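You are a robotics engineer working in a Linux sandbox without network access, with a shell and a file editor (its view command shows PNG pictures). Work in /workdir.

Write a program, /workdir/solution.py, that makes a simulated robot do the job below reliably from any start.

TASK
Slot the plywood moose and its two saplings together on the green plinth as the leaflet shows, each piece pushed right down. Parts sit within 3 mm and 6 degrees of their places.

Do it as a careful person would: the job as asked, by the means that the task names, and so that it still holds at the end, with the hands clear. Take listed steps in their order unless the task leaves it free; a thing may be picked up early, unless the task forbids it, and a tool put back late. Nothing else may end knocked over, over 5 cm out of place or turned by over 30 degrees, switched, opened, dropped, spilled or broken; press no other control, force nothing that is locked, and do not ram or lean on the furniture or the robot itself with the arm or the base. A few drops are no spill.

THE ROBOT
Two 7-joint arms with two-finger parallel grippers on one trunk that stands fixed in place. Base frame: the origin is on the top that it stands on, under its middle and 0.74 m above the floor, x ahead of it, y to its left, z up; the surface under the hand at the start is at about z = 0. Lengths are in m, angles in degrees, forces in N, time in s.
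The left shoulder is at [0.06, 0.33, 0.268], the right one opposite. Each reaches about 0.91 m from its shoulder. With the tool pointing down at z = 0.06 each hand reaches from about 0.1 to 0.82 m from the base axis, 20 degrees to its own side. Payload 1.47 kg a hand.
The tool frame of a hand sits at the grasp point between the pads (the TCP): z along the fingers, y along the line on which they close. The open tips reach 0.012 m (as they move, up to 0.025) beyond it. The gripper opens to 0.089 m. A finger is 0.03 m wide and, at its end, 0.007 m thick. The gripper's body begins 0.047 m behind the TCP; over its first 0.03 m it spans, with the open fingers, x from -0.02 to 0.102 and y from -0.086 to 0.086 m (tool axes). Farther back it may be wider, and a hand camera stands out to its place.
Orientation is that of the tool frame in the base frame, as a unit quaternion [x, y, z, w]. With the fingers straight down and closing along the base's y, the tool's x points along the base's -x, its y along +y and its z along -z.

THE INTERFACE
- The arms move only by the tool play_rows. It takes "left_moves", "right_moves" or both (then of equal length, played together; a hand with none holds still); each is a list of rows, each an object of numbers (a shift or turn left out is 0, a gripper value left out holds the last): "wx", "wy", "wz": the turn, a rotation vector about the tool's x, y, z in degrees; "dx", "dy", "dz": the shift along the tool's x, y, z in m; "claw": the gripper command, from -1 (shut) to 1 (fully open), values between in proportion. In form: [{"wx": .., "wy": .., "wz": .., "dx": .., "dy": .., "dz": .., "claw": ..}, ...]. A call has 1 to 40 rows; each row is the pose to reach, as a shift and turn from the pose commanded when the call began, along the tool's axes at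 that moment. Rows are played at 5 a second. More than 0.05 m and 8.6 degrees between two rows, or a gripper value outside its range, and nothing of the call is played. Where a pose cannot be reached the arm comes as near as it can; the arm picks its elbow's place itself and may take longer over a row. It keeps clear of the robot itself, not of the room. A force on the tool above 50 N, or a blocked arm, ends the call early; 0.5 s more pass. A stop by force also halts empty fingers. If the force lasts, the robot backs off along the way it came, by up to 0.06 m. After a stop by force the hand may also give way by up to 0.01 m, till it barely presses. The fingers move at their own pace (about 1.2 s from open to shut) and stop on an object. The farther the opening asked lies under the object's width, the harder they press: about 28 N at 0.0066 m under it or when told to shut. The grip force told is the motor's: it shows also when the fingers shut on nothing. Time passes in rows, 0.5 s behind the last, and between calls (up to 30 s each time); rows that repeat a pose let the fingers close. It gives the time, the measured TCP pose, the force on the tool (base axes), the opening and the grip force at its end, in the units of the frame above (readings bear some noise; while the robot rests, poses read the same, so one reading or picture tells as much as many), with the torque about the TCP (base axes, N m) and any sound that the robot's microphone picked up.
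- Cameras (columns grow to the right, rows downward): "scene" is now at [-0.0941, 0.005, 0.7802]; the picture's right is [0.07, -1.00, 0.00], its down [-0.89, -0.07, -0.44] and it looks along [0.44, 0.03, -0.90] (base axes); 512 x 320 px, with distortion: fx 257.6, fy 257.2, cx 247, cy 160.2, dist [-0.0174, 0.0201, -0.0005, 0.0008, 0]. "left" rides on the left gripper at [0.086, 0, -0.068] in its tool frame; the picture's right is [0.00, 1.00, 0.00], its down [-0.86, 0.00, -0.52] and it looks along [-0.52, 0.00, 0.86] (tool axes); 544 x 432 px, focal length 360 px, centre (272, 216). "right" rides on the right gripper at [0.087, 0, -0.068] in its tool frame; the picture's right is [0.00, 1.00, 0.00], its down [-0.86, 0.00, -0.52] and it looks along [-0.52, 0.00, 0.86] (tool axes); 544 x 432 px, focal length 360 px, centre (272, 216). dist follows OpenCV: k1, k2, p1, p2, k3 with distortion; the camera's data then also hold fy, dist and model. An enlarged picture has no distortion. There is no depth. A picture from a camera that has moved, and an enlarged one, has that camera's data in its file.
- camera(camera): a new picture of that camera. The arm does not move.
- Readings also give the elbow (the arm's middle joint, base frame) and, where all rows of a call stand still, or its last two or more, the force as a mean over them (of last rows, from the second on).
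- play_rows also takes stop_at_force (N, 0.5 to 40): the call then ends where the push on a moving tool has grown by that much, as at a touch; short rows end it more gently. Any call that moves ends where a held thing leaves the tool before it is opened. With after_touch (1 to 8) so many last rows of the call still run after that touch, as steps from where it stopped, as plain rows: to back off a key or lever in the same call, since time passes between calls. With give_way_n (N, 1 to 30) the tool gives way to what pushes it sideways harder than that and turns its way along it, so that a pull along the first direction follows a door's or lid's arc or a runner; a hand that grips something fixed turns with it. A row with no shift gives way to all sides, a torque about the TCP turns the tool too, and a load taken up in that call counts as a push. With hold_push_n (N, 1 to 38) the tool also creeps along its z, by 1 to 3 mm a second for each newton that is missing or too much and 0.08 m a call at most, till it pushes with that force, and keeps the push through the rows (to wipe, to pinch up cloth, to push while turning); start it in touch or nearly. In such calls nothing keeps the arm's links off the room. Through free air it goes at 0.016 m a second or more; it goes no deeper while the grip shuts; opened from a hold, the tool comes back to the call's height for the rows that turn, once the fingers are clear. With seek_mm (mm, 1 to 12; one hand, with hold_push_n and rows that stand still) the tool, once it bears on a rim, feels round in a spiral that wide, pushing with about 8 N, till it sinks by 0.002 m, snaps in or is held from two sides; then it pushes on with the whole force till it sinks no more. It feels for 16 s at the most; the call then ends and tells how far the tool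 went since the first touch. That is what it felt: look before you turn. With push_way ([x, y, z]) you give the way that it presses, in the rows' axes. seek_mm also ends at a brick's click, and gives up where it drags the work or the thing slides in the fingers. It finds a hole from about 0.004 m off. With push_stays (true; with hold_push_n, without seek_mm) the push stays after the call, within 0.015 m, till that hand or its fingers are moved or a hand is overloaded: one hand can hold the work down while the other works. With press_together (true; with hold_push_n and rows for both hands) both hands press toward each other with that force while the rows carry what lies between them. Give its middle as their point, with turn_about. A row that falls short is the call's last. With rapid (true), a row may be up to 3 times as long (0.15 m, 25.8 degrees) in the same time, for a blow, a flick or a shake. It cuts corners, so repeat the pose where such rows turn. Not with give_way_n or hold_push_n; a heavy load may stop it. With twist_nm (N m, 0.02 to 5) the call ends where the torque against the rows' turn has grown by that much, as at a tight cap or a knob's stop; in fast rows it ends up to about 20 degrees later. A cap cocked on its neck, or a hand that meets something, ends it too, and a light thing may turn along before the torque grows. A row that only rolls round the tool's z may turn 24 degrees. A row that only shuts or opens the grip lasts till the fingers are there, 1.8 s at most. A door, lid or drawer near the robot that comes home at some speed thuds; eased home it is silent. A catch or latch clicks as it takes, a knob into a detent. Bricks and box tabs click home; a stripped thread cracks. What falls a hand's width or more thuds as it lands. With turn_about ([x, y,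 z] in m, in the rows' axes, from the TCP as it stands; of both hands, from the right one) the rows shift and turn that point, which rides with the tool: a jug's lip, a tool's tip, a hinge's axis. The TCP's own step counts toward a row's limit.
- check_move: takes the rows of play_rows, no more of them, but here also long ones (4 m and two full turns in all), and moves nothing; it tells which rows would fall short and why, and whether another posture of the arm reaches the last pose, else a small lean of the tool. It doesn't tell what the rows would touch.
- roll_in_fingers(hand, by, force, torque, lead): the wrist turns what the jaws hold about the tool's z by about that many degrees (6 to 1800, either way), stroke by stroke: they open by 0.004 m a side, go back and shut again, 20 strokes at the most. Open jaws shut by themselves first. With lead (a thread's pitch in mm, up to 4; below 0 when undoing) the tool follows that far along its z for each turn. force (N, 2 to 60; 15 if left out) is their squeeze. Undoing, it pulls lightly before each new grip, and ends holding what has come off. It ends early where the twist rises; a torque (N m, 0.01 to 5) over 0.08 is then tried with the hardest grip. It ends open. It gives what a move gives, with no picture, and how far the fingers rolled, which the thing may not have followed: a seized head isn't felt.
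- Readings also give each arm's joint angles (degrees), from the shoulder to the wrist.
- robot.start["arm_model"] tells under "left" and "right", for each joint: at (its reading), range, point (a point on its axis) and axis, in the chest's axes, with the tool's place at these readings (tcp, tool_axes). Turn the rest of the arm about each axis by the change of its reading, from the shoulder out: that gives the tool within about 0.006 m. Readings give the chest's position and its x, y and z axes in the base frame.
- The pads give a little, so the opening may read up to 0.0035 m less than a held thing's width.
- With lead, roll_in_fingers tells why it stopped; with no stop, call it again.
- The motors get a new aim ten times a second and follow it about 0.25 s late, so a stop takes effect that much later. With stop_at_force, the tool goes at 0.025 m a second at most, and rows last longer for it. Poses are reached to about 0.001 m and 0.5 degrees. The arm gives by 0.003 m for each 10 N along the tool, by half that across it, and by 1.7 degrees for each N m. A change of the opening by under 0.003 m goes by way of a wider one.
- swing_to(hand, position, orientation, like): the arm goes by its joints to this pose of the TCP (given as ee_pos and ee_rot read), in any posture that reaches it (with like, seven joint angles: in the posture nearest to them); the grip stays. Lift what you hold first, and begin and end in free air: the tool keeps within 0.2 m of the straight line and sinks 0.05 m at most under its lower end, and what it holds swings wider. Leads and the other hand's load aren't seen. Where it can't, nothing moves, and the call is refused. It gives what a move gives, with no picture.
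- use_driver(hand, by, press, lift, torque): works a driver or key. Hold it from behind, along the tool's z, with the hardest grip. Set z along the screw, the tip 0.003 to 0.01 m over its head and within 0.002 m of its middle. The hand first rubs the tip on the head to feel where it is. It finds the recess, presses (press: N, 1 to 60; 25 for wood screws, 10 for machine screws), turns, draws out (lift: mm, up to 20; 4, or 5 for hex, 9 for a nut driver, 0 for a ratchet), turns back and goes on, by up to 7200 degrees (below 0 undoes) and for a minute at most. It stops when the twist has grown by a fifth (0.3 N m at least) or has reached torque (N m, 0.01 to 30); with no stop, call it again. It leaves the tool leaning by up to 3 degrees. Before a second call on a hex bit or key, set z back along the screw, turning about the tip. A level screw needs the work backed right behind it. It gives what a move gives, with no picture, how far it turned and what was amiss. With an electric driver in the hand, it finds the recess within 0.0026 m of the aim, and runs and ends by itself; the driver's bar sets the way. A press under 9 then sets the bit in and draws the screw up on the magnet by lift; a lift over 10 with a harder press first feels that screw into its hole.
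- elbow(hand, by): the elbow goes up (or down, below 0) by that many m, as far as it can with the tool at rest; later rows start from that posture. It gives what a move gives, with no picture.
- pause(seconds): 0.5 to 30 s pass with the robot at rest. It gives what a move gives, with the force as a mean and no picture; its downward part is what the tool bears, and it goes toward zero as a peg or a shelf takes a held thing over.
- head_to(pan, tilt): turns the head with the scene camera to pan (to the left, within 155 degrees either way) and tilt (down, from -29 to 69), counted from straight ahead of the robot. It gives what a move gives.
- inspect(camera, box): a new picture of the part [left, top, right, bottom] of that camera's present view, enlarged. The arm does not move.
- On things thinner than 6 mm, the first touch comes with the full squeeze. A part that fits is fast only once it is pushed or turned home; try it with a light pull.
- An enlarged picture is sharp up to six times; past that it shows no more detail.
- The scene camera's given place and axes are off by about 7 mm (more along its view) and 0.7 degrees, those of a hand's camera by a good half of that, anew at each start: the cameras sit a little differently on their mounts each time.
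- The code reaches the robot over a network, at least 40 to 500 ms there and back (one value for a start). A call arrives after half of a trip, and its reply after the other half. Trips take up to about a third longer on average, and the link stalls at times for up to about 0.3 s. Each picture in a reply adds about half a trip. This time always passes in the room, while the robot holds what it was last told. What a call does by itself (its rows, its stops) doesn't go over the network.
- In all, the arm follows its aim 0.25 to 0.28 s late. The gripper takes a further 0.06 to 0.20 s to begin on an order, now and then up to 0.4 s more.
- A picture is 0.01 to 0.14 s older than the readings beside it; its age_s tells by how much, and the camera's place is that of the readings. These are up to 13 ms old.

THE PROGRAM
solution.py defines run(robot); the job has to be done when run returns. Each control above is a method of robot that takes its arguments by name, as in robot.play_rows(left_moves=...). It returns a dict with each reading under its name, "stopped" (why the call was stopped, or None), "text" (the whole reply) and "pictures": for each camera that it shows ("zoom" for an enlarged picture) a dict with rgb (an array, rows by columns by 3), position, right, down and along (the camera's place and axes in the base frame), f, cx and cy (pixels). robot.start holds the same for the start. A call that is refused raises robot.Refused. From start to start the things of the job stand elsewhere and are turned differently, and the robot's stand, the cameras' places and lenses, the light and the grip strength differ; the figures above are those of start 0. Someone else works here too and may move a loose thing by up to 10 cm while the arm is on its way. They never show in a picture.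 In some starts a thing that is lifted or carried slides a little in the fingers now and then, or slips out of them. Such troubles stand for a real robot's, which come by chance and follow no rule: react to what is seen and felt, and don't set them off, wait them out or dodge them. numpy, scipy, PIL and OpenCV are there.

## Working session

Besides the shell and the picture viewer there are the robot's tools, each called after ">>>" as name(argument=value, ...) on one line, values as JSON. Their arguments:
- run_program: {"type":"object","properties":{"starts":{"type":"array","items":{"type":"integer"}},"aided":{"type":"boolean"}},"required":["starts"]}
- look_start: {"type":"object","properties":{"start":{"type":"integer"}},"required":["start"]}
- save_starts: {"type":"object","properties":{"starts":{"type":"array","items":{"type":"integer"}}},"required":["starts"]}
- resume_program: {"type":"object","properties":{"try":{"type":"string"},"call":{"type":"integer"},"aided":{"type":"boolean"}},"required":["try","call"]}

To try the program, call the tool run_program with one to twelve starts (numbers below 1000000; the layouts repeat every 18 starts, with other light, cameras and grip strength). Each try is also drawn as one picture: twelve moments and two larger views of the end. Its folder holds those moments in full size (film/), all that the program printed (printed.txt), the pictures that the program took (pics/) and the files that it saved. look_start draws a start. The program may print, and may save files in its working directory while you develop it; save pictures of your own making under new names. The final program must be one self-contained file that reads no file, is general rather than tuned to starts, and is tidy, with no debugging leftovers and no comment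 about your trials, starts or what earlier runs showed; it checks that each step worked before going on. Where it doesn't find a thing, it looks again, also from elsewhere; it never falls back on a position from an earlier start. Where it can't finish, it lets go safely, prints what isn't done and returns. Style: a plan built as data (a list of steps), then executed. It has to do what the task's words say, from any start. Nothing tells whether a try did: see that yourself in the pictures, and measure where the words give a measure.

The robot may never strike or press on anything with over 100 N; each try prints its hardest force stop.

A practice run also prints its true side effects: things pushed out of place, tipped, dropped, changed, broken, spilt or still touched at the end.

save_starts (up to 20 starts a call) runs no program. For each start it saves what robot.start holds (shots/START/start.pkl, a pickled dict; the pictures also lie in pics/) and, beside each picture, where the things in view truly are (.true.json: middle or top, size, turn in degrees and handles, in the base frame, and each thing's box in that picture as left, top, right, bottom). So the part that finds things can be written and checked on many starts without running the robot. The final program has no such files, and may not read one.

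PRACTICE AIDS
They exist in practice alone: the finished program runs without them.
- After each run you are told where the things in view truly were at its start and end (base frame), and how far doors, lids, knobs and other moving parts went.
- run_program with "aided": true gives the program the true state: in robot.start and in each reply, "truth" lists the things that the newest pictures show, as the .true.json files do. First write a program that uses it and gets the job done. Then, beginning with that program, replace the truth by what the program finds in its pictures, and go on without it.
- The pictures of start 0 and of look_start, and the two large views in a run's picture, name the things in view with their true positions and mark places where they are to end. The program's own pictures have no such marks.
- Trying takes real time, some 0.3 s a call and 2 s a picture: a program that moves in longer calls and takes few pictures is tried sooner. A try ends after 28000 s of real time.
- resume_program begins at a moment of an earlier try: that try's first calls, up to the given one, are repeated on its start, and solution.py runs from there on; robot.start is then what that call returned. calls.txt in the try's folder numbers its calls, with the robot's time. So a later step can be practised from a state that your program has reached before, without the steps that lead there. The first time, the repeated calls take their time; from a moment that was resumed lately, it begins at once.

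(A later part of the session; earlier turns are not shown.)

```bash
cd /workdir; cat src/40_hunt.py src/50_arm.py src/55_room.py
```

```text
# ---------------------------------------------------------------- finding a piece in any pose


class Clues:
    """What one view shows of a paint, and of edges, that the known things do not account for."""

    def __init__(self, view, paint, scene):
        self.view, size, tints = view, view.size[::-1], tint(view.tones) - view.lens.cast
        depths, explained = np.full(size, 9, np.float32), tint_match(tints, np.median(tints, axis=(0, 1)))
        for part in scene + view.blockers:
            pixels, depth = view.project(part.cloud)
            inside, own = view.contains(pixels, 0), np.full(size, 9, np.float32)
            np.minimum.at(own, tuple(np.rint(pixels[inside]).astype(int).T[::-1]), depth[inside])
            dot = np.ones((int(np.clip(5 * MM * view.focal / np.median(depth), 3, 40)),) * 2)
            own = cv2.morphologyEx(own, cv2.MORPH_OPEN, dot)
            explained[own < depths] = tint_match(tints[own < depths], tint(part.shape.colour or BLACK))
            depths = np.minimum(depths, own)
        colour = tint_match(tints, tint(paint)) - explained
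        edges, unknown = edge_field(view.tones, 0.4), np.ones(size, np.uint8)
        for pixel in np.rint(view.project(visible_edges(view, scene, [])[0])[0]).astype(int).tolist():
            cv2.circle(unknown, pixel, 2, 0, -1)
        self.layers = np.dstack([edges.real * unknown, edges.imag * unknown, colour, depths]).astype(np.float32)
        self.blurred = self.layers.copy()

    def blur(self, pixels):
        self.blurred[..., :3] = cv2.GaussianBlur(self.layers[..., :3], (0, 0), pixels) * (pixels, pixels, 1)

    def read(self, points):
        """The pixels of points and the clues there; there are none where the points are out of sight."""
        pixels, depth = self.view.project(points)
        values = sample(self.blurred, pixels)
        return pixels, values * (self.view.contains(pixels) & (depth < values[..., 3] + 3 * MM))[..., None]

    def support(self, rim, ahead, face):
        """How well each of many outlines (points, points just ahead of them, points within) fits the clues."""
        pixels, values = self.read(rim)
        along = unit(self.view.project(ahead)[0] - pixels) @ (1, -1j)
        edges = -np.real((values[..., 0] + 1j * values[..., 1]) * along ** 2)
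        return edges.mean(axis=1) + 0.5 * self.read(face)[1][..., 2].mean(axis=1)


def patches(clues, box, reach):
    """The spots in a box that look most like the paint: a group around each of the few clearest."""
    for clue in clues:
        clue.blur(3)
    spots = np.stack(np.meshgrid(*(np.arange(low, high, 7 * MM) for low, high in box.T)), axis=-1).reshape(-1, 3)
    strengths = sum(clue.read(spots)[1][:, 2] for clue in clues)
    spots, groups = spots[np.argsort(-strengths)[:np.sum(strengths > 0.3 * strengths.max())]], []
    while len(spots) and len(groups) < 4:
        is_near = norm(spots - spots[0], axis=1) < reach
        groups.append(spots[is_near][:int(4000 * reach)])
        spots = spots[~is_near]
    return groups


def evolve(shape, clues, spots, dice):
    """Poses of a piece that fit the clues, the best first: random poses at some spots, improved by random steps."""
    middle, chosen = shape.middle, np.linspace(0, len(shape.rim) - 2, 48).astype(int)
    rim = np.insert(shape.rim, 1, 0.0, axis=1) - middle
    face = dice.permutation(shape.inner)[:24] - middle
    model = np.vstack([rim[chosen], rim[chosen + 1], face])

    def rate(turns, places, blur):
        points = model @ turns.as_matrix().transpose(0, 2, 1) + places[:, None]
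        lift = np.maximum(0, 2 * MM - points[..., 2].min(axis=1))[:, None] * UP
        points = np.split((points + lift[:, None]).astype(np.float32), (48, 96), axis=1)
        for clue in clues:
            clue.blur(blur)
        return sum(clue.support(*points) for clue in clues), places + lift

    tilts = 90 + 180 * dice.integers(2, size=12000) + dice.normal(size=12000) * dice.choice((5, 30, 90), 12000)
    turns = Rotation.from_euler("yxz", np.c_[dice.uniform(0, 360, 12000), tilts, dice.uniform(0, 360, 12000)], degrees=True)
    places = dice.choice(spots, 12000) - turns.apply(dice.choice(face, 12000) * dice.random((12000, 1)))
    scores, places = rate(turns, places, 3)
    for keep, stride in zip(np.geomspace(500, 60, 14).astype(int), np.geomspace(1, 0.15, 14)):
        best = np.repeat(np.argsort(-scores)[:keep], 6000 // (keep + 150))
        steps = dice.normal(size=(len(best), 6)) * stride * dice.random((len(best), 1)) * np.r_[0, np.diff(best) == 0][:, None]
        turns = Rotation.from_rotvec(steps[:, 3:] * 0.012 / norm(rim, axis=1).max()) * turns[best]
        scores, places = rate(turns, places[best] + 0.008 * steps[:, :3], 1 + 3 * stride)
        best = scores.reshape(keep, -1).argmax(axis=1) + np.arange(keep) * (len(best) // keep)
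        turns, places, scores = turns[best], places[best], scores[best]
    return [pose(places[k], turns[k].as_matrix()) @ pose(-middle) for k in np.argsort(-scores)]


def hunt(shape, views, scene, box, dice, is_possible):
    """Likely poses of a piece that is somewhere in a box."""
    clues, poses = [Clues(view, shape.colour, scene) for view in views], []

    def is_new(place):
        return all(norm(moved(place, shape.corners) - moved(other, shape.corners), axis=1).max() > 6 * MM for other in poses)

    for rank, spots in enumerate(patches(clues, box, 0.02 + 0.5 * norm(shape.high - shape.low))):
        for place in islice(filter(is_new, filter(is_possible, evolve(shape, clues, spots, dice))), 4 if rank else 10):
            poses.append(place)
    return poses
# ---------------------------------------------------------------- the arms

TOOL_DOWN = np.diag([-1.0, 1.0, -1.0])
CAMERA_IN_TOOL = pose((0.0865, 0.0, -0.0677), turn("y", -31.13) @ turn("z", 90))
WIDEST, SQUEEZE = 0.089, 0.012
HAND_BALLS = np.array([(0, 0, -290), (0, 0, -190), (0, 15, -115), (0, -15, -115), (86, 0, -72),
                       (0, 45, -50), (0, -45, -50), (0, 0, 5), (0, 0, 5)]) * MM
LINK_BALLS, LOAD_BALLS = 11, 24
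RADII = np.array([55, 55, 50, 55, 50, 50, 50, 50, 40, 45, 45, 45, 45, 50, 50, 25, 30, 30, 20, 20]
                 + [10] * LOAD_BALLS) * MM
PAD = Shape([rectangle(0, -25, 33, 50)], 8.5, spacing=20)
FINGER_BACK = Shape([rectangle(0, -45, 24, 70)], 22, spacing=20)
GRIPPER_BODY = Shape([rectangle(0, -135, 78, 150)], 105, spacing=50)
CAMERA_HOUSING = Shape([rectangle(68, -82, 72, 66)], 32, spacing=50)
LINK_BLOCK = Shape([ellipse(55, 55, 8)], 90, spacing=50)


class Trouble(Exception):
    """Something did not go as planned; its weight tells how many attempts it uses up."""

    weight = 1


class NoWay(Trouble):
    """An arm cannot get to where it should."""


class OutOfReach(Trouble):
    """A piece is where no hand can take it."""

    weight = 2


class NotFound(Trouble):
    """A thorough search has found nothing."""

    weight = 4


class Moved(Trouble):
    """A stand or the plinth is no longer where it was."""

    def __init__(self, base):
        super().__init__(f"the {base.name} is not where it was")
        self.base = base


def tip_reach(gap):
    """How far the finger tips stand beyond the tool point; the fingers swing on 55 mm links."""
    return np.sqrt(0.055 ** 2 - (gap / 2 - 0.009) ** 2) - 0.030


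def hand_clearance(tool, gap, points, held=()):
    """How far a hand keeps from points; those of the held piece may lie between its fingers."""
    x, y, z = moved(inv(tool), np.vstack([-UP, points, *held])).T
    inner, tip = np.abs(y) - gap / 2, tip_reach(gap)
    finger = np.maximum.reduce([np.abs(x) - 0.015, inner - 0.007 - 0.45 * np.clip(tip - z, 0, 0.06), z - tip])
    finger[len(points) + 1:] = np.maximum(finger, -inner)[len(points) + 1:]
    palm = np.maximum.reduce([np.abs(x) - np.clip(-0.5 * z, 0.02, 0.038), inner - 0.045, z + 0.047])
    camera = np.maximum.reduce([np.abs(x - 0.051) - 0.051, np.abs(y) - 0.03, z + 0.047])
    return min(finger.min(), palm.min(), camera.min())


def hand_floor(tool, gap):
    """The height of a hand's lowest point."""
    blocks = ((0.015, gap / 2 + 0.007, tip_reach(gap)), (0.024, gap / 2 + 0.045, -0.047), (0.038, gap / 2 + 0.045, -0.076))
    x, y, z = tool[2, :3]
    return tool[2, 3] + min(0.102 * x - 0.03 * abs(y) - 0.047 * z, *(c * z - a * abs(x) - b * abs(y) for a, b, c in blocks))


def hand_blocks(gap):
    """Shapes that stand for a hand, with their poses in its tool's axes; the fingers come first."""
    fingers = [(shape, pose((0, sign * (gap / 2 + shape.half), tip_reach(gap) + MM)))
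               for shape in (PAD, FINGER_BACK) for sign in (1, -1)]
    return fingers + [(GRIPPER_BODY, np.eye(4)), (CAMERA_HOUSING, np.eye(4))]


class Arm:
    """One arm: its kinematics, its readings and its straight moves."""

    def __init__(self, rig, name):
        model, chest = rig.robot.start["arm_model"][name], np.array(rig.robot.start["chest position"])
        self.rig, self.name, self.side = rig, name, 1 if name == "left" else -1
        self.zero, self.limits = np.array(model["at"]), np.array(model["range"])
        self.pivots, self.axes = np.array(model["point"]) + chest, unit(np.array(model["axis"]))
        self.zero_tool = pose(np.array(model["tcp"]) + chest, np.array(model["tool_axes"]).T)
        self.lens = Lens()
        self.aim, self.asked_gap, self.held, self.grip, self.exit = self.tool, WIDEST, None, None, []

    def reading(self, what):
        return np.array(self.rig.reply[f"{self.name}_{what}"], float)

    @property
    def tool(self):
        return pose(self.reading("ee_pos"), Rotation.from_quat(self.reading("ee_rot")).as_matrix())

    @property
    def angles(self):
        return self.reading("joint angles")

    @property
    def gap(self):
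        return float(np.clip(self.reading("finger_gap"), 0, WIDEST))

    @property
    def is_empty(self):
        return self.gap < self.asked_gap + 1.5 * MM

    def chain(self, angles):
        """Tool poses, joint pivots and joint axes for rows of joint angles."""
        vectors = self.axes * np.radians(angles - self.zero)[..., None]
        turns = Rotation.from_rotvec(vectors.reshape(-1, 3)).as_matrix().reshape(-1, 7, 3, 3)
        joints = np.tile(np.eye(4), (len(angles), 7, 1, 1))
        joints[..., :3, :3] = turns
        joints[..., :3, 3] = self.pivots - np.einsum("njab,jb->nja", turns, self.pivots)
        for k in range(1, 7):
            joints[:, k] = joints[:, k - 1] @ joints[:, k]
        pivots = np.einsum("njab,jb->nja", joints[..., :3, :3], self.pivots) + joints[..., :3, 3]
        return joints[:, 6] @ self.zero_tool, pivots, np.einsum("njab,jb->nja", joints[..., :3, :3], self.axes)

    def solve(self, tools, seeds):
        """Joint angles for the tool poses, keeping each seed's upper-arm twist, and which were found."""
        angles = seeds.copy()
        reached, _, axes = self.chain(angles)
        x_now, x_wanted = reached[:, :3, 0], tools[:, :3, 0]
        angles[:, 6] += np.degrees(np.arctan2(np.sum(np.cross(x_now, x_wanted) * axes[:, 6], axis=1),
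                                              np.sum(x_now * x_wanted, axis=1)))
        active = np.arange(len(angles))
        for _ in range(25):
            reached, pivots, axes = self.chain(angles[active])
            twist = Rotation.from_matrix(tools[active, :3, :3] @ reached[:, :3, :3].transpose(0, 2, 1))
            error = np.c_[tools[active, :3, 3] - reached[:, :3, 3], 0.3 * twist.as_rotvec()]
            rates = np.concatenate([np.cross(axes, reached[:, None, :3, 3] - pivots), 0.3 * axes], axis=2)
            rates[:, 2] = 0
            step = rates @ np.linalg.solve(rates.transpose(0, 2, 1) @ rates + 1e-4 * np.eye(6), error[..., None])
            angles[active] += np.degrees(step[..., 0] / np.maximum(1, 2 * np.abs(step).max(axis=1)))
            active = active[norm(error, axis=1) > 0.5 * MM]
            if not len(active):
                break
        angles[:, ::2] = (angles[:, ::2] + 180) % 360 - 180
        return angles, ~np.isin(np.arange(len(angles)), active)

    def seeds(self, tools):
        """Starting postures for each tool pose: several twists of the upper arm."""
        away = tools[:, :3, 3] - 0.2 * tools[:, :3, 2] - self.pivots[0]
        bearing = np.degrees(np.arctan2(away[:, 1], away[:, 0])) * self.axes[0, 2]
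        kinds = [(-twist, -15, twist, 120, 0, 75, 0) for twist in (0, -20, 20, -40, 40, -60, 60)]
        return np.array(kinds, float) + bearing[:, None, None] * np.eye(7)[0]

    def balls(self, angles):
        """Centres of the spheres (of RADII) that cover the arm, the hand and its load in each posture."""
        tools, pivots, axes = self.chain(angles)
        shoulder, elbow, wrist = pivots[:, 1], pivots[:, 3], pivots[:, 4]
        upper = unit(pivots[:, 2] - shoulder)
        fore = axes[:, 4] * np.sign(np.sum(axes[:, 4] * (wrist - elbow), axis=1, keepdims=True))
        inward, elbow_out, wrist_out = (self.side * sign * axes[:, k] for sign, k in ((-1, 1), (1, 3), (1, 5)))
        links = [shoulder + 0.085 * inward, shoulder + 0.07 * inward + 0.11 * upper, shoulder + 0.2 * upper,
                 elbow, elbow + 0.075 * elbow_out, wrist - 0.3 * fore + 0.06 * elbow_out, wrist - 0.28 * fore,
                 wrist - 0.19 * fore, wrist - 0.09 * fore + 0.06 * wrist_out, wrist + 0.065 * wrist_out, wrist]
        hand = HAND_BALLS.copy()
        hand[-2:, 1] = np.array([1, -1]) * (self.gap / 2 + 0.003)
        load = moved(self.grip.pose, self.held.shape.spaced(LOAD_BALLS)) if self.held else np.zeros((LOAD_BALLS, 3))
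        hand = np.einsum("nab,kb->nka", tools[:, :3, :3], np.vstack([hand, load])) + tools[:, None, :3, 3]
        return np.concatenate([np.stack(links, axis=1), hand], axis=1)

    def solids(self, tool=None):
        """Blocks that stand for the hand in pictures."""
        return [Part("hand", shape, (self.tool if tool is None else tool) @ place) for shape, place in hand_blocks(self.gap)]

    def play(self, goals, gap=None, **options):
        """Plays tool poses as rows and keeps track of the commanded pose; tells why it stopped, if it did."""
        steps = [step_between(self.aim, goal) for goal in goals]
        rows = [dict(zip(("dx", "dy", "dz", "wx", "wy", "wz"), map(float, np.r_[step[:3], np.degrees(step[3:])])))
                for step in steps]
        if gap is not None:
            rows = [dict(row, claw=float(2 * gap / WIDEST - 1)) for row in rows]
        stopped = self.rig.call("play_rows", **{f"{self.name}_moves": rows}, **options)["stopped"]
        self.aim = self.tool if stopped or "hold_push_n" in options else goals[-1]
        return stopped

    def glide(self, goal, pace=0.03, rest=1, **options):
        """Moves the tool straight to the goal, by pace metres a row at most, and rests there for some rows."""
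        step = step_between(self.aim, goal)
        count = int(np.clip(np.ceil(max(norm(step[:3]) / pace, np.degrees(norm(step[3:])) / 6)), 1, 40 - rest))
        return self.play([self.aim @ nudge(step * k / count) for k in range(1, count + 1)] + [goal] * rest, **options)

    def bear_down(self, goal, force, rest, **options):
        """Moves the tool slowly to the goal while it pushes straight down."""
        return self.glide(goal, 0.004, rest, hold_push_n=force, push_way=(-self.aim[2, :3]).tolist(), **options)

    def feel_across(self, way):
        """Slides the tool a little to and fro with a light push, so that a held piece drops into the slot under it."""
        shifts = np.interp(np.arange(1, 41), (0, 10, 30, 40), (0, 3.5, -3.5, 0)) * MM
        self.play([shifted(self.aim, shift * way) for shift in shifts], hold_push_n=2.5, push_way=(-self.aim[2, :3]).tolist())

    def set_gap(self, gap):
        self.asked_gap = gap
        self.play([self.aim] * 2, gap=gap)

    def let_go(self, gap):
        self.held = None
        self.set_gap(gap)

    def back_out(self):
        """Goes back by the shifts that lead out of where the hand is, slowly but for the last."""
        while self.exit:
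            shift = self.exit.pop(0)
            self.glide(shifted(self.aim, shift), pace=0.008 if self.exit else 0.02, rest=int(not self.exit))
# ---------------------------------------------------------------- room to move

CAMERA_POST = np.linspace((0.02, 0.0, 0.08), (-0.14, 0.0, 0.85), 16)
JOINT_WEIGHTS = np.array([2, 2, 2, 2, 2, 2, 1]) / 600
Posture = namedtuple("Posture", "route angles cost crowding")


def tightness(clearance):
    return np.where(clearance < 0, np.inf, np.maximum(0, 1 - clearance / 0.04) ** 2)


class Room:
    """The space that one arm may use at present; planned are postures that the other arm is about to take."""

    def __init__(self, rig, arm, planned=()):
        self.rig, self.arm, other = rig, arm, rig.other(arm)
        self.standing = self.trees(other, other.angles[None])
        self.planned = self.trees(other, np.vstack([other.angles, *planned]))
        self.foot, self.other_foot = (cKDTree(np.linspace(each.pivots[0] * (1, 1, 0), each.pivots[0], 8))
                                      for each in (arm, other))
        self.post = cKDTree(CAMERA_POST)
        resting = [part for part in rig.scene if part not in (arm.held, other.held)]
        self.kit = cKDTree(np.vstack([-UP] + [moved(part.pose, part.shape.points[::8]) for part in resting]))
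        self.front = max([rig.front] + [part.corners[:, 0].max() for part in resting if part.is_loose])

    @staticmethod
    def trees(arm, angles):
        balls = arm.balls(angles)
        return [(cKDTree(balls[:, RADII == radius].reshape(-1, 3)), radius) for radius in np.unique(RADII)]

    def wall_clearance(self, balls):
        """How far each posture keeps from the walls, the leaflet, the table, the camera post and the arms' feet."""
        x, y, z = balls.transpose(2, 0, 1)
        width, leaflet = self.rig.width, np.maximum(0.9 * (self.front + 0.45 * z - x), z - 0.28)
        room = np.minimum.reduce([width["left"] - y, width["right"] + y, leaflet, 0.66 - x, z + 0.02,
                                  self.post.query(balls)[0] - 0.05, self.other_foot.query(balls)[0] - 0.075])
        room[:, LINK_BALLS:] = np.minimum(room[:, LINK_BALLS:], self.foot.query(balls[:, LINK_BALLS:])[0] - 0.05)
        return (room - RADII).min(axis=1)

    def arm_clearance(self, balls, trees=None):
        """How far each posture keeps from the other arm."""
        gaps = np.min([tree.query(balls)[0] - radius for tree, radius in trees or self.standing], axis=0)
        return (gaps - RADII[:balls.shape[1]]).min(axis=1)

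    def kit_clearance(self, balls):
        """How far each posture keeps from the things on the table."""
        return (self.kit.query(balls, distance_upper_bound=0.2)[0] - RADII[:balls.shape[1]]).min(axis=1)

    def postures(self, routes, costs=0.0, meeting=False, looking=False):
        """The postures in which the arm can follow routes (lists of tool poses, joined by straight moves).

        At a meeting, the route takes the hand right up to the other. For looking, the arm should keep out of the picture.
        """
        arm, routes = self.arm, np.array(routes)
        seeds = arm.seeds(routes[:, 0])
        numbers = np.repeat(np.arange(len(routes)), seeds.shape[1])
        cost = (costs + self.rig.whim * self.rig.dice.random(len(routes)))[numbers]
        crowding, trail = np.zeros(len(cost)), seeds.reshape(-1, 1, 7)
        for k in range(routes.shape[1]):
            angles, found = arm.solve(routes[numbers, k], trail[:, -1])
            margins = np.minimum(angles - arm.limits[:, 0], arm.limits[:, 1] - angles) + (0, 0, 0, 5, 0, 0, -5)
            keep = found & (margins.min(axis=1) > 7) & ((k == 0) | (np.abs(angles - trail[:, -1]).max(axis=1) < 90))
            if not keep.any():
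                return []
            trail = np.concatenate([trail, angles[:, None]], axis=1)
            numbers, cost, crowding, trail, angles, margins = (
                table[keep] for table in (numbers, cost, crowding, trail, angles, margins))
            balls = arm.balls(angles)
            aloof = balls[:, :LINK_BALLS + 2] if k else balls
            crowding += tightness(self.arm_clearance(aloof if meeting else balls, self.planned) - 0.025)
            cost += tightness(self.wall_clearance(balls)) + tightness(self.kit_clearance(aloof))
            cost += np.sum(np.maximum(0, 1 - margins / 30) ** 2, axis=1)
            cost += np.maximum(0, 1 - np.abs(angles[:, 5]) / 30) + np.maximum(0, 1 - angles[:, 3] / 40)
        if looking:
            cameras = routes[numbers, 0] @ CAMERA_IN_TOOL
            offsets = balls[:, :LINK_BALLS] - cameras[:, None, :3, 3]
            aside = np.arccos(np.einsum("nka,na->nk", unit(offsets), cameras[:, :3, 2])) - 0.055 / norm(offsets, axis=2)
            cost += 4 * np.maximum(0, 1 - aside.min(axis=1) / 0.5) ** 2
        first = trail[:, 1]
        cost += 0.5 * (first[:, 2] / 60) ** 2 + 2 * (np.abs(first[:, 4]) > 100) + np.abs(first - arm.angles) @ JOINT_WEIGHTS
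        return [Posture(numbers[k], trail[k, 1:], cost[k], crowding[k]) for k in np.argsort(cost) if cost[k] < np.inf]

    def spare(self, angles):
        """For each posture, its clearances beyond those needed for a swing."""
        balls = self.arm.balls(angles)
        return np.c_[self.wall_clearance(balls), self.kit_clearance(balls) - 0.02, self.arm_clearance(balls) - 0.02]

    def is_clear(self, start, end):
        """Whether a swing between two postures keeps clear, or at least is nowhere tighter than at its ends."""
        angles = np.linspace(start, end, 8 + int(np.abs(end - start).max() / 6))
        path = self.arm.chain(angles)[0][:, :3, 3]
        straight = np.linspace(path[0], path[-1], len(path))
        if path[:, 2].min() < straight[:, 2].min() - 0.04 or cKDTree(straight).query(path)[0].max() > 0.18:
            return False
        spare = self.spare(angles)
        return bool(np.all(spare >= np.minimum(0, spare[[0, -1]].min(axis=0) - 0.003)))

    def detour(self, end):
        """One or two postures by way of which clear swings lead to the end, or None."""
        start, limits, dice = self.arm.angles, self.arm.limits, np.random.default_rng(0)
        vias = start + (end - start) * dice.uniform(-0.1, 1.1, (300, 1)) - (0, 0, 0, 20, 0, 0, 0)
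        vias = np.clip(vias + dice.normal(size=vias.shape) * (25, 15, 25, 25, 10, 25, 30), limits[:, 0] + 12, limits[:, 1] - 12)
        vias = vias[(self.spare(vias).min(axis=1) > 0.005) & (vias[:, 5] > 15)]
        reached, leading = [], []
        for via in sorted(vias, key=lambda via: (np.abs(via - start) + np.abs(via - end)) @ JOINT_WEIGHTS)[:80]:
            out, on = self.is_clear(start, via), self.is_clear(via, end)
            if out and on:
                return [via]
            (reached if out else leading if on else []).append(via)
        return next((list(pair) for pair in product(reached[:12], leading[:12]) if self.is_clear(*pair)), None)

    def ways(self, postures):
        """Postures to which a clear way leads, the best first, each with the postures to go by."""
        postures = sorted((each for each in postures if each.crowding < np.inf), key=lambda each: each.cost + each.crowding)
        for batch in (postures[:6], postures[6:30], postures[30::10]):
            yield from ((each, []) for each in batch if self.is_clear(self.arm.angles, each.angles[0]))
            detours = ((each, self.detour(each.angles[0])) for each in batch[:3])
            yield from ((each, vias) for each, vias in detours if vias)
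```

```bash
cd /workdir; cat src/60_rig.py src/70_scout.py
```

```text
# ---------------------------------------------------------------- the robot


class Rig:
    """The robot: both arms, the bounds that they keep within, and the things that they must clear.

    Its whim is a random share in the choice of postures, so that a second attempt differs from the first.
    """

    def __init__(self, robot):
        self.robot, self.reply = robot, robot.start
        self.arms = {name: Arm(self, name) for name in ("left", "right")}
        self.scene, self.in_the_way = [], None
        self.width = {name: abs(arm.pivots[0, 1]) + 0.14 for name, arm in self.arms.items()}
        self.front, self.whim, self.dice = 0.40, 0.0, np.random.default_rng(0)

    def call(self, control, **arguments):
        """Uses one of the robot's controls, and notices if a held piece is lost."""
        try:
            reply = getattr(self.robot, control)(**arguments)
        except self.robot.Refused as refusal:
            raise NoWay(f"{control} was refused: {refusal}") from refusal
        if "left_ee_pos" in reply:
            self.reply = reply
        for arm in self.arms.values():
            if arm.held:
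                arm.held.pose = arm.tool @ arm.grip.pose
            if arm.held and arm.is_empty:
                piece, arm.held = arm.held, None
                self.scene.remove(piece)
                raise Trouble(f"the {piece.name} slipped out of the fingers")
        return reply

    def holder(self):
        return next((arm for arm in self.arms.values() if arm.held), None)

    def back_off(self):
        """Takes the hands out of wherever a step that was cut short has left them."""
        for arm in self.arms.values():
            if gap_between(arm.aim, arm.tool)[0] > 3 * MM:
                arm.aim = arm.tool
            arm.back_out()
        arm, self.in_the_way = self.in_the_way, None
        if arm:
            self.park(arm)

    def other(self, arm):
        return self.arms["right" if arm.name == "left" else "left"]

    def nearest_first(self, point):
        return sorted(self.arms.values(), key=lambda arm: -arm.side * point[1])

    def swing(self, arm, angles, tool=None):
        tool = arm.chain(angles[None])[0][0] if tool is None else tool
        reply = self.call("swing_to", hand=arm.name, position=tool[:3, 3].tolist(), like=angles.tolist(),
                          orientation=Rotation.from_matrix(tool[:3, :3]).as_quat().tolist())
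        if reply["stopped"] or gap_between(arm.tool, tool)[0] > 0.01:
            self.in_the_way = self.other(arm)
            raise Trouble(f"the {arm.name} arm was stopped on its way: {reply['stopped']}")
        arm.aim = tool

    def try_travel(self, room, routes, postures):
        """Swings to the best of the postures to which a way is found, and gives that posture."""
        for posture, vias in islice(room.ways(postures), 12):
            try:
                for via in vias:
                    self.swing(room.arm, via)
                self.swing(room.arm, posture.angles[0], routes[posture.route][0])
            except NoWay:
                continue
            return posture
        return None

    def park(self, arm, planned=()):
        """Takes a hand up and out to its own side, clear of the postures planned for the other arm."""
        room, foot = Room(self, arm, planned), arm.pivots[0] * (1, 1, 0)
        routes = [[upright(*foot, bearing) @ upright(radius, 0, height, yaw) @ pose(turn=TOOL_DOWN)]
                  for bearing in range(-100, 101, 20) for radius in (0.22, 0.34) for height in (0.42, 0.56)
                  for yaw in (-110, 0, 110)]
        return self.try_travel(room, routes, room.postures(routes, [-5 * arm.side * route[0][1, 3] for route in routes]))

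    def travel(self, arm, routes, costs=0.0, planned=(), may_clear=True, **wishes):
        """Swings the arm to the start of the best of the routes, after clearing the other arm away if that helps."""
        def attempt(leeway=np.inf):
            room = Room(self, arm, planned)
            postures = room.postures(routes, costs, **wishes)
            if postures and min(each.cost + each.crowding for each in postures) <= postures[0].cost + leeway:
                return postures, self.try_travel(room, routes, postures)
            return postures, None

        postures, posture = attempt(1.5 if may_clear else np.inf)
        for wanted in postures[:15:3] if may_clear else []:
            for sweep in (np.linspace(arm.angles, wanted.angles[0], 6), wanted.angles):
                if posture is None and self.park(self.other(arm), [sweep, wanted.angles]):
                    posture = attempt()[1]
        posture = posture or attempt()[1]
        if posture is None:
            raise NoWay(f"the {arm.name} arm finds no clear way")
        return posture

    def aim_camera(self, arm, target, distances, headings, pitches, cost_of=lambda eye: 0.0, **options):
        """Takes a hand to where its camera looks at the target; the values listed first are preferred."""
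        routes, costs = [], []
        for (i, distance), (j, heading), (k, pitch) in product(*map(enumerate, (distances, headings, pitches))):
            tools = [gaze(target, distance, heading, pitch, roll) for roll in (0, 180)]
            cost = cost_of((tools[0] @ CAMERA_IN_TOOL)[:3, 3]) + i / len(distances) + j / len(headings) + k / len(pitches)
            for tool in tools:
                routes.append([tool])
                costs.append(cost if tool[2, 3] > 0.14 else np.inf)
        self.travel(arm, routes, costs, looking=True, **options)
        if not arm.held and arm.gap < WIDEST - 5 * MM:
            arm.set_gap(WIDEST)
        else:
            self.call("pause", seconds=0.5)

    def picture(self, arm, around=None):
        """A view from a hand's camera: all of it, or enlarged to the given points."""
        box = None if around is None else self.frame(arm, around)
        if box is None:
            reply = self.call("camera", camera=arm.name)
        else:
            reply = self.call("inspect", camera=arm.name, box=box)
        camera = arm.tool @ CAMERA_IN_TOOL
        links = np.vstack([each.balls(each.angles[None])[0, :LINK_BALLS + 2] for each in self.arms.values()])
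        blockers = [Part("arm", LINK_BLOCK, pose(centre, camera[:3, :3] @ turn("x", 90)))
                    for centre in links if unit(centre - camera[:3, 3]) @ camera[:3, 2] > 0.5]
        blockers += arm.solids()[:4] + self.other(arm).solids()
        return View(next(iter(reply["pictures"].values())), camera[:3, 3], arm.lens, blockers)

    def frame(self, arm, points):
        """The box of the camera's picture that holds the points, if that is worth enlarging."""
        picture = self.robot.start["pictures"][arm.name]
        size = np.array(picture["rgb"].shape[1::-1])
        local = moved(inv(arm.tool @ CAMERA_IN_TOOL @ arm.lens.correction), points)
        pixels = (picture["cx"], picture["cy"]) + picture["f"] * local[:, :2] / np.maximum(local[:, 2:], 0.02)
        low, high = np.clip(pixels.min(axis=0) - 12, 0, size), np.clip(pixels.max(axis=0) + 12, 0, size)
        share = max(np.max((high - low) / size), 1 / 6)
        if share > 0.9:
            return None
        corner = np.clip((low + high - share * size) / 2, 0, size * (1 - share))
        return [int(value) for value in np.r_[corner, corner + share * size]]


def gaze(target, distance, heading, pitch, roll=0):
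    """The tool pose whose camera looks at the target along a heading, pitch degrees downward."""
    axes = turn("z", heading) @ turn("y", 90 + pitch) @ turn("z", 90 + roll)
    return pose(np.asarray(target) - distance * axes[:, 2], axes) @ inv(CAMERA_IN_TOOL)
# ---------------------------------------------------------------- finding the kit

ON_TABLE = spread((6, 6, 0.3), (0.05, 0.05, 3))
IN_SLOT = spread((3, 0.5, 0.4), (3, 0.5, 0.6))
LYING_FLAT = spread((2, 0.05, 2), (0.05, 2, 0.05))
ANYHOW = spread(5, 8)
HALF_TURN = upright(0, 0, 0, 180)
SURVEY_SPOTS = [(0.36, -0.2), (0.36, 0.2), (0.3, 0.0), (0.3, 0.45), (0.3, -0.42), (0.2, 0.22), (0.2, -0.22)]
ALL_ROUND = (0, 180, 30, -30, 150, -150, 90, -90)


def levelled(place):
    return upright(*place[:2, 3], 0, yaw_of(place))


def settle(piece):
    """Lays a loose piece that is about flat on the table quite flat, keeps any other above it, and tells which."""
    heights, shape = piece.corners[:, 2], piece.shape
    if heights.max() > 2 * shape.half + 3 * MM:
        piece.pose = shifted(piece.pose, max(0, -heights.min()) * UP)
        return False
    face_up = turn("z", yaw_of(piece.pose)) @ turn("x", 90 * np.sign(piece.pose[2, 1]))
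    piece.pose = pose((*piece.middle[:2], shape.half), face_up) @ pose(-shape.middle)
    return True


def slot_poses(stand):
    """For each slot of a stand, the ways in which a piece may stand in it."""
    if stand.shape is BODY_HOLDER:
        return [[stand.pose @ way @ pose((-20.3 * MM, 0, 12 * MM)) for way in (np.eye(4), HALF_TURN)]]
    return [[stand.pose @ pose((x * MM, 0, 12 * MM), turn("y", lean) @ turn("z", 90)) for lean in (0, 4.5, -4.5)]
            for x in RACK_SLOTS]


class Scout:
    """Finds the plinth, the stands and the pieces with the hand cameras, and keeps track of them."""

    def __init__(self, rig, pieces):
        self.rig, self.pieces, self.scene = rig, pieces, rig.scene
        self.plinth, self.stands, self.strayed = Part("plinth", PLINTH, np.eye(4)), [], None

    def group(self, base):
        return [base] + [piece for piece in self.pieces if piece.support is base]

    def extent(self, base):
        return np.vstack([part.corners for part in self.group(base)])

    def look(self, target, distances, headings, pitches, around=None, **options):
        """A view of the target by whichever free hand can get it, or None."""
        for arm in self.rig.nearest_first(target):
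            if not arm.held:
                with suppress(NoWay):
                    self.rig.aim_camera(arm, target, distances, headings, pitches, **options)
                    return self.rig.picture(arm, around)
        return None

    def look_round(self, target, distances, pitches, around=None, first=0, **options):
        """Views of the target from up to four sides."""
        views = [self.look(target, distances, heading + np.array([0, 25, -25]), pitches, around, **options)
                 for heading in first + np.arange(0, 360, 90)]
        return [view for view in views if view]

    def survey(self, spots):
        """Views of the table from high above, one spot after another."""
        for spot in spots:
            view = self.look((*spot, 0), (0.6, 0.5), ALL_ROUND, (90, 75, 60))
            if view:
                yield view

    def find_kit(self):
        overviews = list(self.survey(SURVEY_SPOTS[:2]))
        for view in chain(overviews, self.survey(SURVEY_SPOTS * 2)):
            if self.plinth in self.scene or self.spot_plinth(view) and self.calibrate():
                break
        else:
            raise NotFound("the plinth was not found")
        for view in chain(overviews, self.survey(SURVEY_SPOTS[2:] + SURVEY_SPOTS)):
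            self.spot_stands(view)
            if all(piece.support for piece in self.pieces):
                return

    def spot_plinth(self, view):
        starts = search(view, PLINTH, TABLE, count=2)
        return best_fit([self.plinth], starts, [view], [], ON_TABLE, (4, 2, 1)) > 0.45

    def calibrate(self):
        """Finds how each camera sits on its hand from views all round the plinth."""
        plinth, views = self.plinth, []
        for arm, heading in product(self.rig.arms.values(), (0, 90, 180, 270)):
            try:
                self.rig.aim_camera(arm, plinth.pose[:3, 3] + 0.02 * UP, (0.3, 0.38),
                                    heading + np.array([0, -25, 25]), (60, 75))
            except NoWay:
                continue
            views.append(self.rig.picture(arm, plinth.corners))
        lenses = [arm.lens for arm in self.rig.arms.values()]
        fit([plinth], views, [], ON_TABLE, (12, 9, 6, 4, 3) + FINE, lenses=lenses)
        good = [[view for view in views if view.lens is lens and agreement([plinth], [view], []) > 0.55] for lens in lenses]
        if min(map(len, good)) < 2 or sum(map(len, good)) < len(views) - 1:
            for lens in lenses:
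                lens.correction = np.eye(4)
            return False
        for lens, own in zip(lenses, good):
            colours = np.vstack([skin_colours(view, plinth, []) for view in own])
            lens.cast = np.median(tint(colours), axis=0) - tint(GREEN)
        self.scene.append(plinth)
        return True

    def spot_stands(self, view):
        for name, shape in (("rack", RACK), ("holder", BODY_HOLDER)):
            wanted = [piece for piece in self.pieces if (piece.name == "body") == (shape is BODY_HOLDER)]
            for start in search(view, shape, TABLE) if not all(piece.support for piece in wanted) else []:
                stand, missing = Part(name, shape, start), [piece for piece in wanted if not piece.support]
                taken = any(norm(start[:2, 3] - known.pose[:2, 3]) < 0.085 for known in [self.plinth] + self.stands)
                if missing and not taken and best_fit([stand], [start], [view], self.scene, ON_TABLE, (4, 2, 1), 0.2):
                    self.examine(stand, missing)

    def examine(self, stand, missing):
        """Takes a close look at a stand, and adds it to the scene if it holds missing pieces."""
        centre, box = stand.pose[:3, 3] + 0.04 * UP, moved(stand.pose, list(product((-0.14, 0.14), (-0.08, 0.08), (0.05,))))
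        views = [self.look(centre, (0.34, 0.4), yaw_of(stand.pose) + aside + np.array([90, -90]), (60, 75), box)
                 for aside in (15, -15)]
        views = [view for view in views if view]
        best, starts = [], search(views[0], stand.shape, near(stand.pose, 0.12), count=3) if views else []
        for start in starts:
            trial = Part(stand.name, stand.shape, start)
            across = [start @ pose((0, y * MM, 0)) for y in (0, 6, -6, 13, -13, 20, -20)]
            if len(best) < len(slot_poses(trial)) and best_fit([trial], across, views, self.scene, ON_TABLE, floor=0.15):
                found = self.identify(trial, missing, views)
                if sum(score for score, _, _ in found) > sum(score for score, _, _ in best):
                    best, stand.pose = found, trial.pose
        for _, piece, place in best:
            piece.pose, piece.support = place, stand
        if best:
            self.stands.append(stand)
            self.scene.extend(self.group(stand))
            self.widen_room(stand)

    def identify(self, stand, missing, views):
        """Which of the missing pieces stand in a stand's slots: (likeness, piece, pose) for each."""
        slots, trials = slot_poses(stand), {}
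        for (k, ways), shape in product(enumerate(slots), {piece.shape for piece in missing}):
            trial, scene = Part("trial", shape, ways[0]), self.scene + [stand]
            trials[k, shape] = best_fit([trial], ways, views, scene, IN_SLOT, (2, 1)), trial.pose
        scores = np.array([[trials[k, piece.shape][0] for piece in missing] for k in range(len(slots))])
        return [(scores[k, n], missing[n], trials[k, missing[n].shape][1])
                for k, n in zip(*linear_sum_assignment(-scores)) if scores[k, n] > 0]

    def widen_room(self, base):
        """Where a thing stands there is room for a hand around it."""
        x, y, _ = base.pose[:3, 3]
        side = "left" if y > 0 else "right"
        self.rig.width[side] = max(self.rig.width[side], abs(y) + 0.24)
        self.rig.front = max(self.rig.front, x + 0.045)

    def confirm(self, base, views):
        """Whether the views show a stand or the plinth about where it was; its pose is brought up to date."""
        return track(self.group(base), levelled(base.pose), views, self.scene, ON_TABLE) > 0.3

    def relocate(self):
        """Looks for the stand or the plinth that is no longer where it was."""
        base = self.strayed
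        last = levelled(base.pose)
        for view in self.survey(last[:2, 3] + shift for shift in ((0, 0), (0, 0.1), (0, -0.1), (-0.08, 0))):
            starts = [start @ way for start in search(view, base.shape, near(last, 0.25)) for way in (np.eye(4), HALF_TURN)]
            starts = [start for start in starts if gap_between(last, start)[1] < 90]
            if best_fit(self.group(base), [last] + starts, [view], self.scene, ON_TABLE, (4, 2, 1)) > 0.33:
                self.strayed = None
                return
        raise NotFound(f"the {base.name} was not found again")

    def lose(self, piece):
        """Forgets where a piece is."""
        piece.support = None
        self.scene.remove(piece)

    def spot_piece(self, piece, views, box, floor, is_possible):
        """Whether the views show a piece, in any possible pose, within a box; it is given that pose."""
        trial, others = Part(piece.name, piece.shape, np.eye(4)), [part for part in self.scene if part is not piece]
        starts = hunt(piece.shape, views, others, box, self.rig.dice, is_possible)
        if piece.pose is not None and is_possible(piece.pose):
            starts.append(piece.pose)
        is_seen = (best_fit([trial], starts, views, others, ANYHOW, (4,) + FINE, 0.1)
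                   and track([trial], trial.pose, views, others, ANYHOW) > floor and is_possible(trial.pose))
        if is_seen:
            piece.pose = trial.pose
        return is_seen

    def find_loose(self, piece):
        """Looks for a piece around where it was last seen, then all over the table, and makes sure from close by."""
        shape, things = piece.shape, cKDTree(np.vstack([part.cloud for part in self.scene]))
        ruled_out, rig = [(part.middle, part.pose[:3, 1]) for part in self.scene], self.rig

        def may_rest(place):
            points, middle = moved(place, shape.walls), moved(place, shape.middle)
            return (min(points[:, 2].min(), things.query(points, distance_upper_bound=0.02)[0].min()) < 12 * MM
                    and middle[0] < rig.front + 0.14 and -rig.width["right"] < middle[1] < rig.width["left"]
                    and not any(norm(spot - middle) < 6 * MM and abs(normal @ place[:3, 1]) > 0.99 for spot, normal in ruled_out))

        last = piece.pose
        for spot in ([] if last is None else [piece.middle[:2]]) + SURVEY_SPOTS:
            overviews = self.look_round((*spot, 0.04), (0.42, 0.5), (62, 75))
            box = np.c_[near(pose((*spot, 0)), 0.3), (0.003, 0.22)]
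            for _ in range(2):
                if not self.spot_piece(piece, overviews, box, 0.17, may_rest):
                    continue
                views = self.look_closely(piece)
                if len(views) > 1 and self.spot_piece(piece, views, piece.middle + [[-0.06], [0.06]], 0.42, may_rest):
                    settle(piece)
                    self.scene.append(piece)
                    return
                ruled_out.append((piece.middle, piece.pose[:3, 1]))
        piece.pose = last
        raise NotFound(f"the {piece.name} was not found")

    def look_closely(self, piece):
        """Enlarged views of a piece from all round, from where the least of it is hidden."""
        middle, points = piece.middle, moved(piece.pose, piece.shape.inner[::4])
        distance = 0.2 + norm(piece.shape.high - piece.shape.low) / 2
        return self.look_round(middle, (distance, distance + 0.08), (50, 65, 35), middle + 1.3 * (piece.corners - middle),
                               cost_of=lambda eye: 6 * hidden_share(eye, points, self.scene))


def near(place, reach):
    return place[:2, 3] + np.array([[-reach], [reach]])
```

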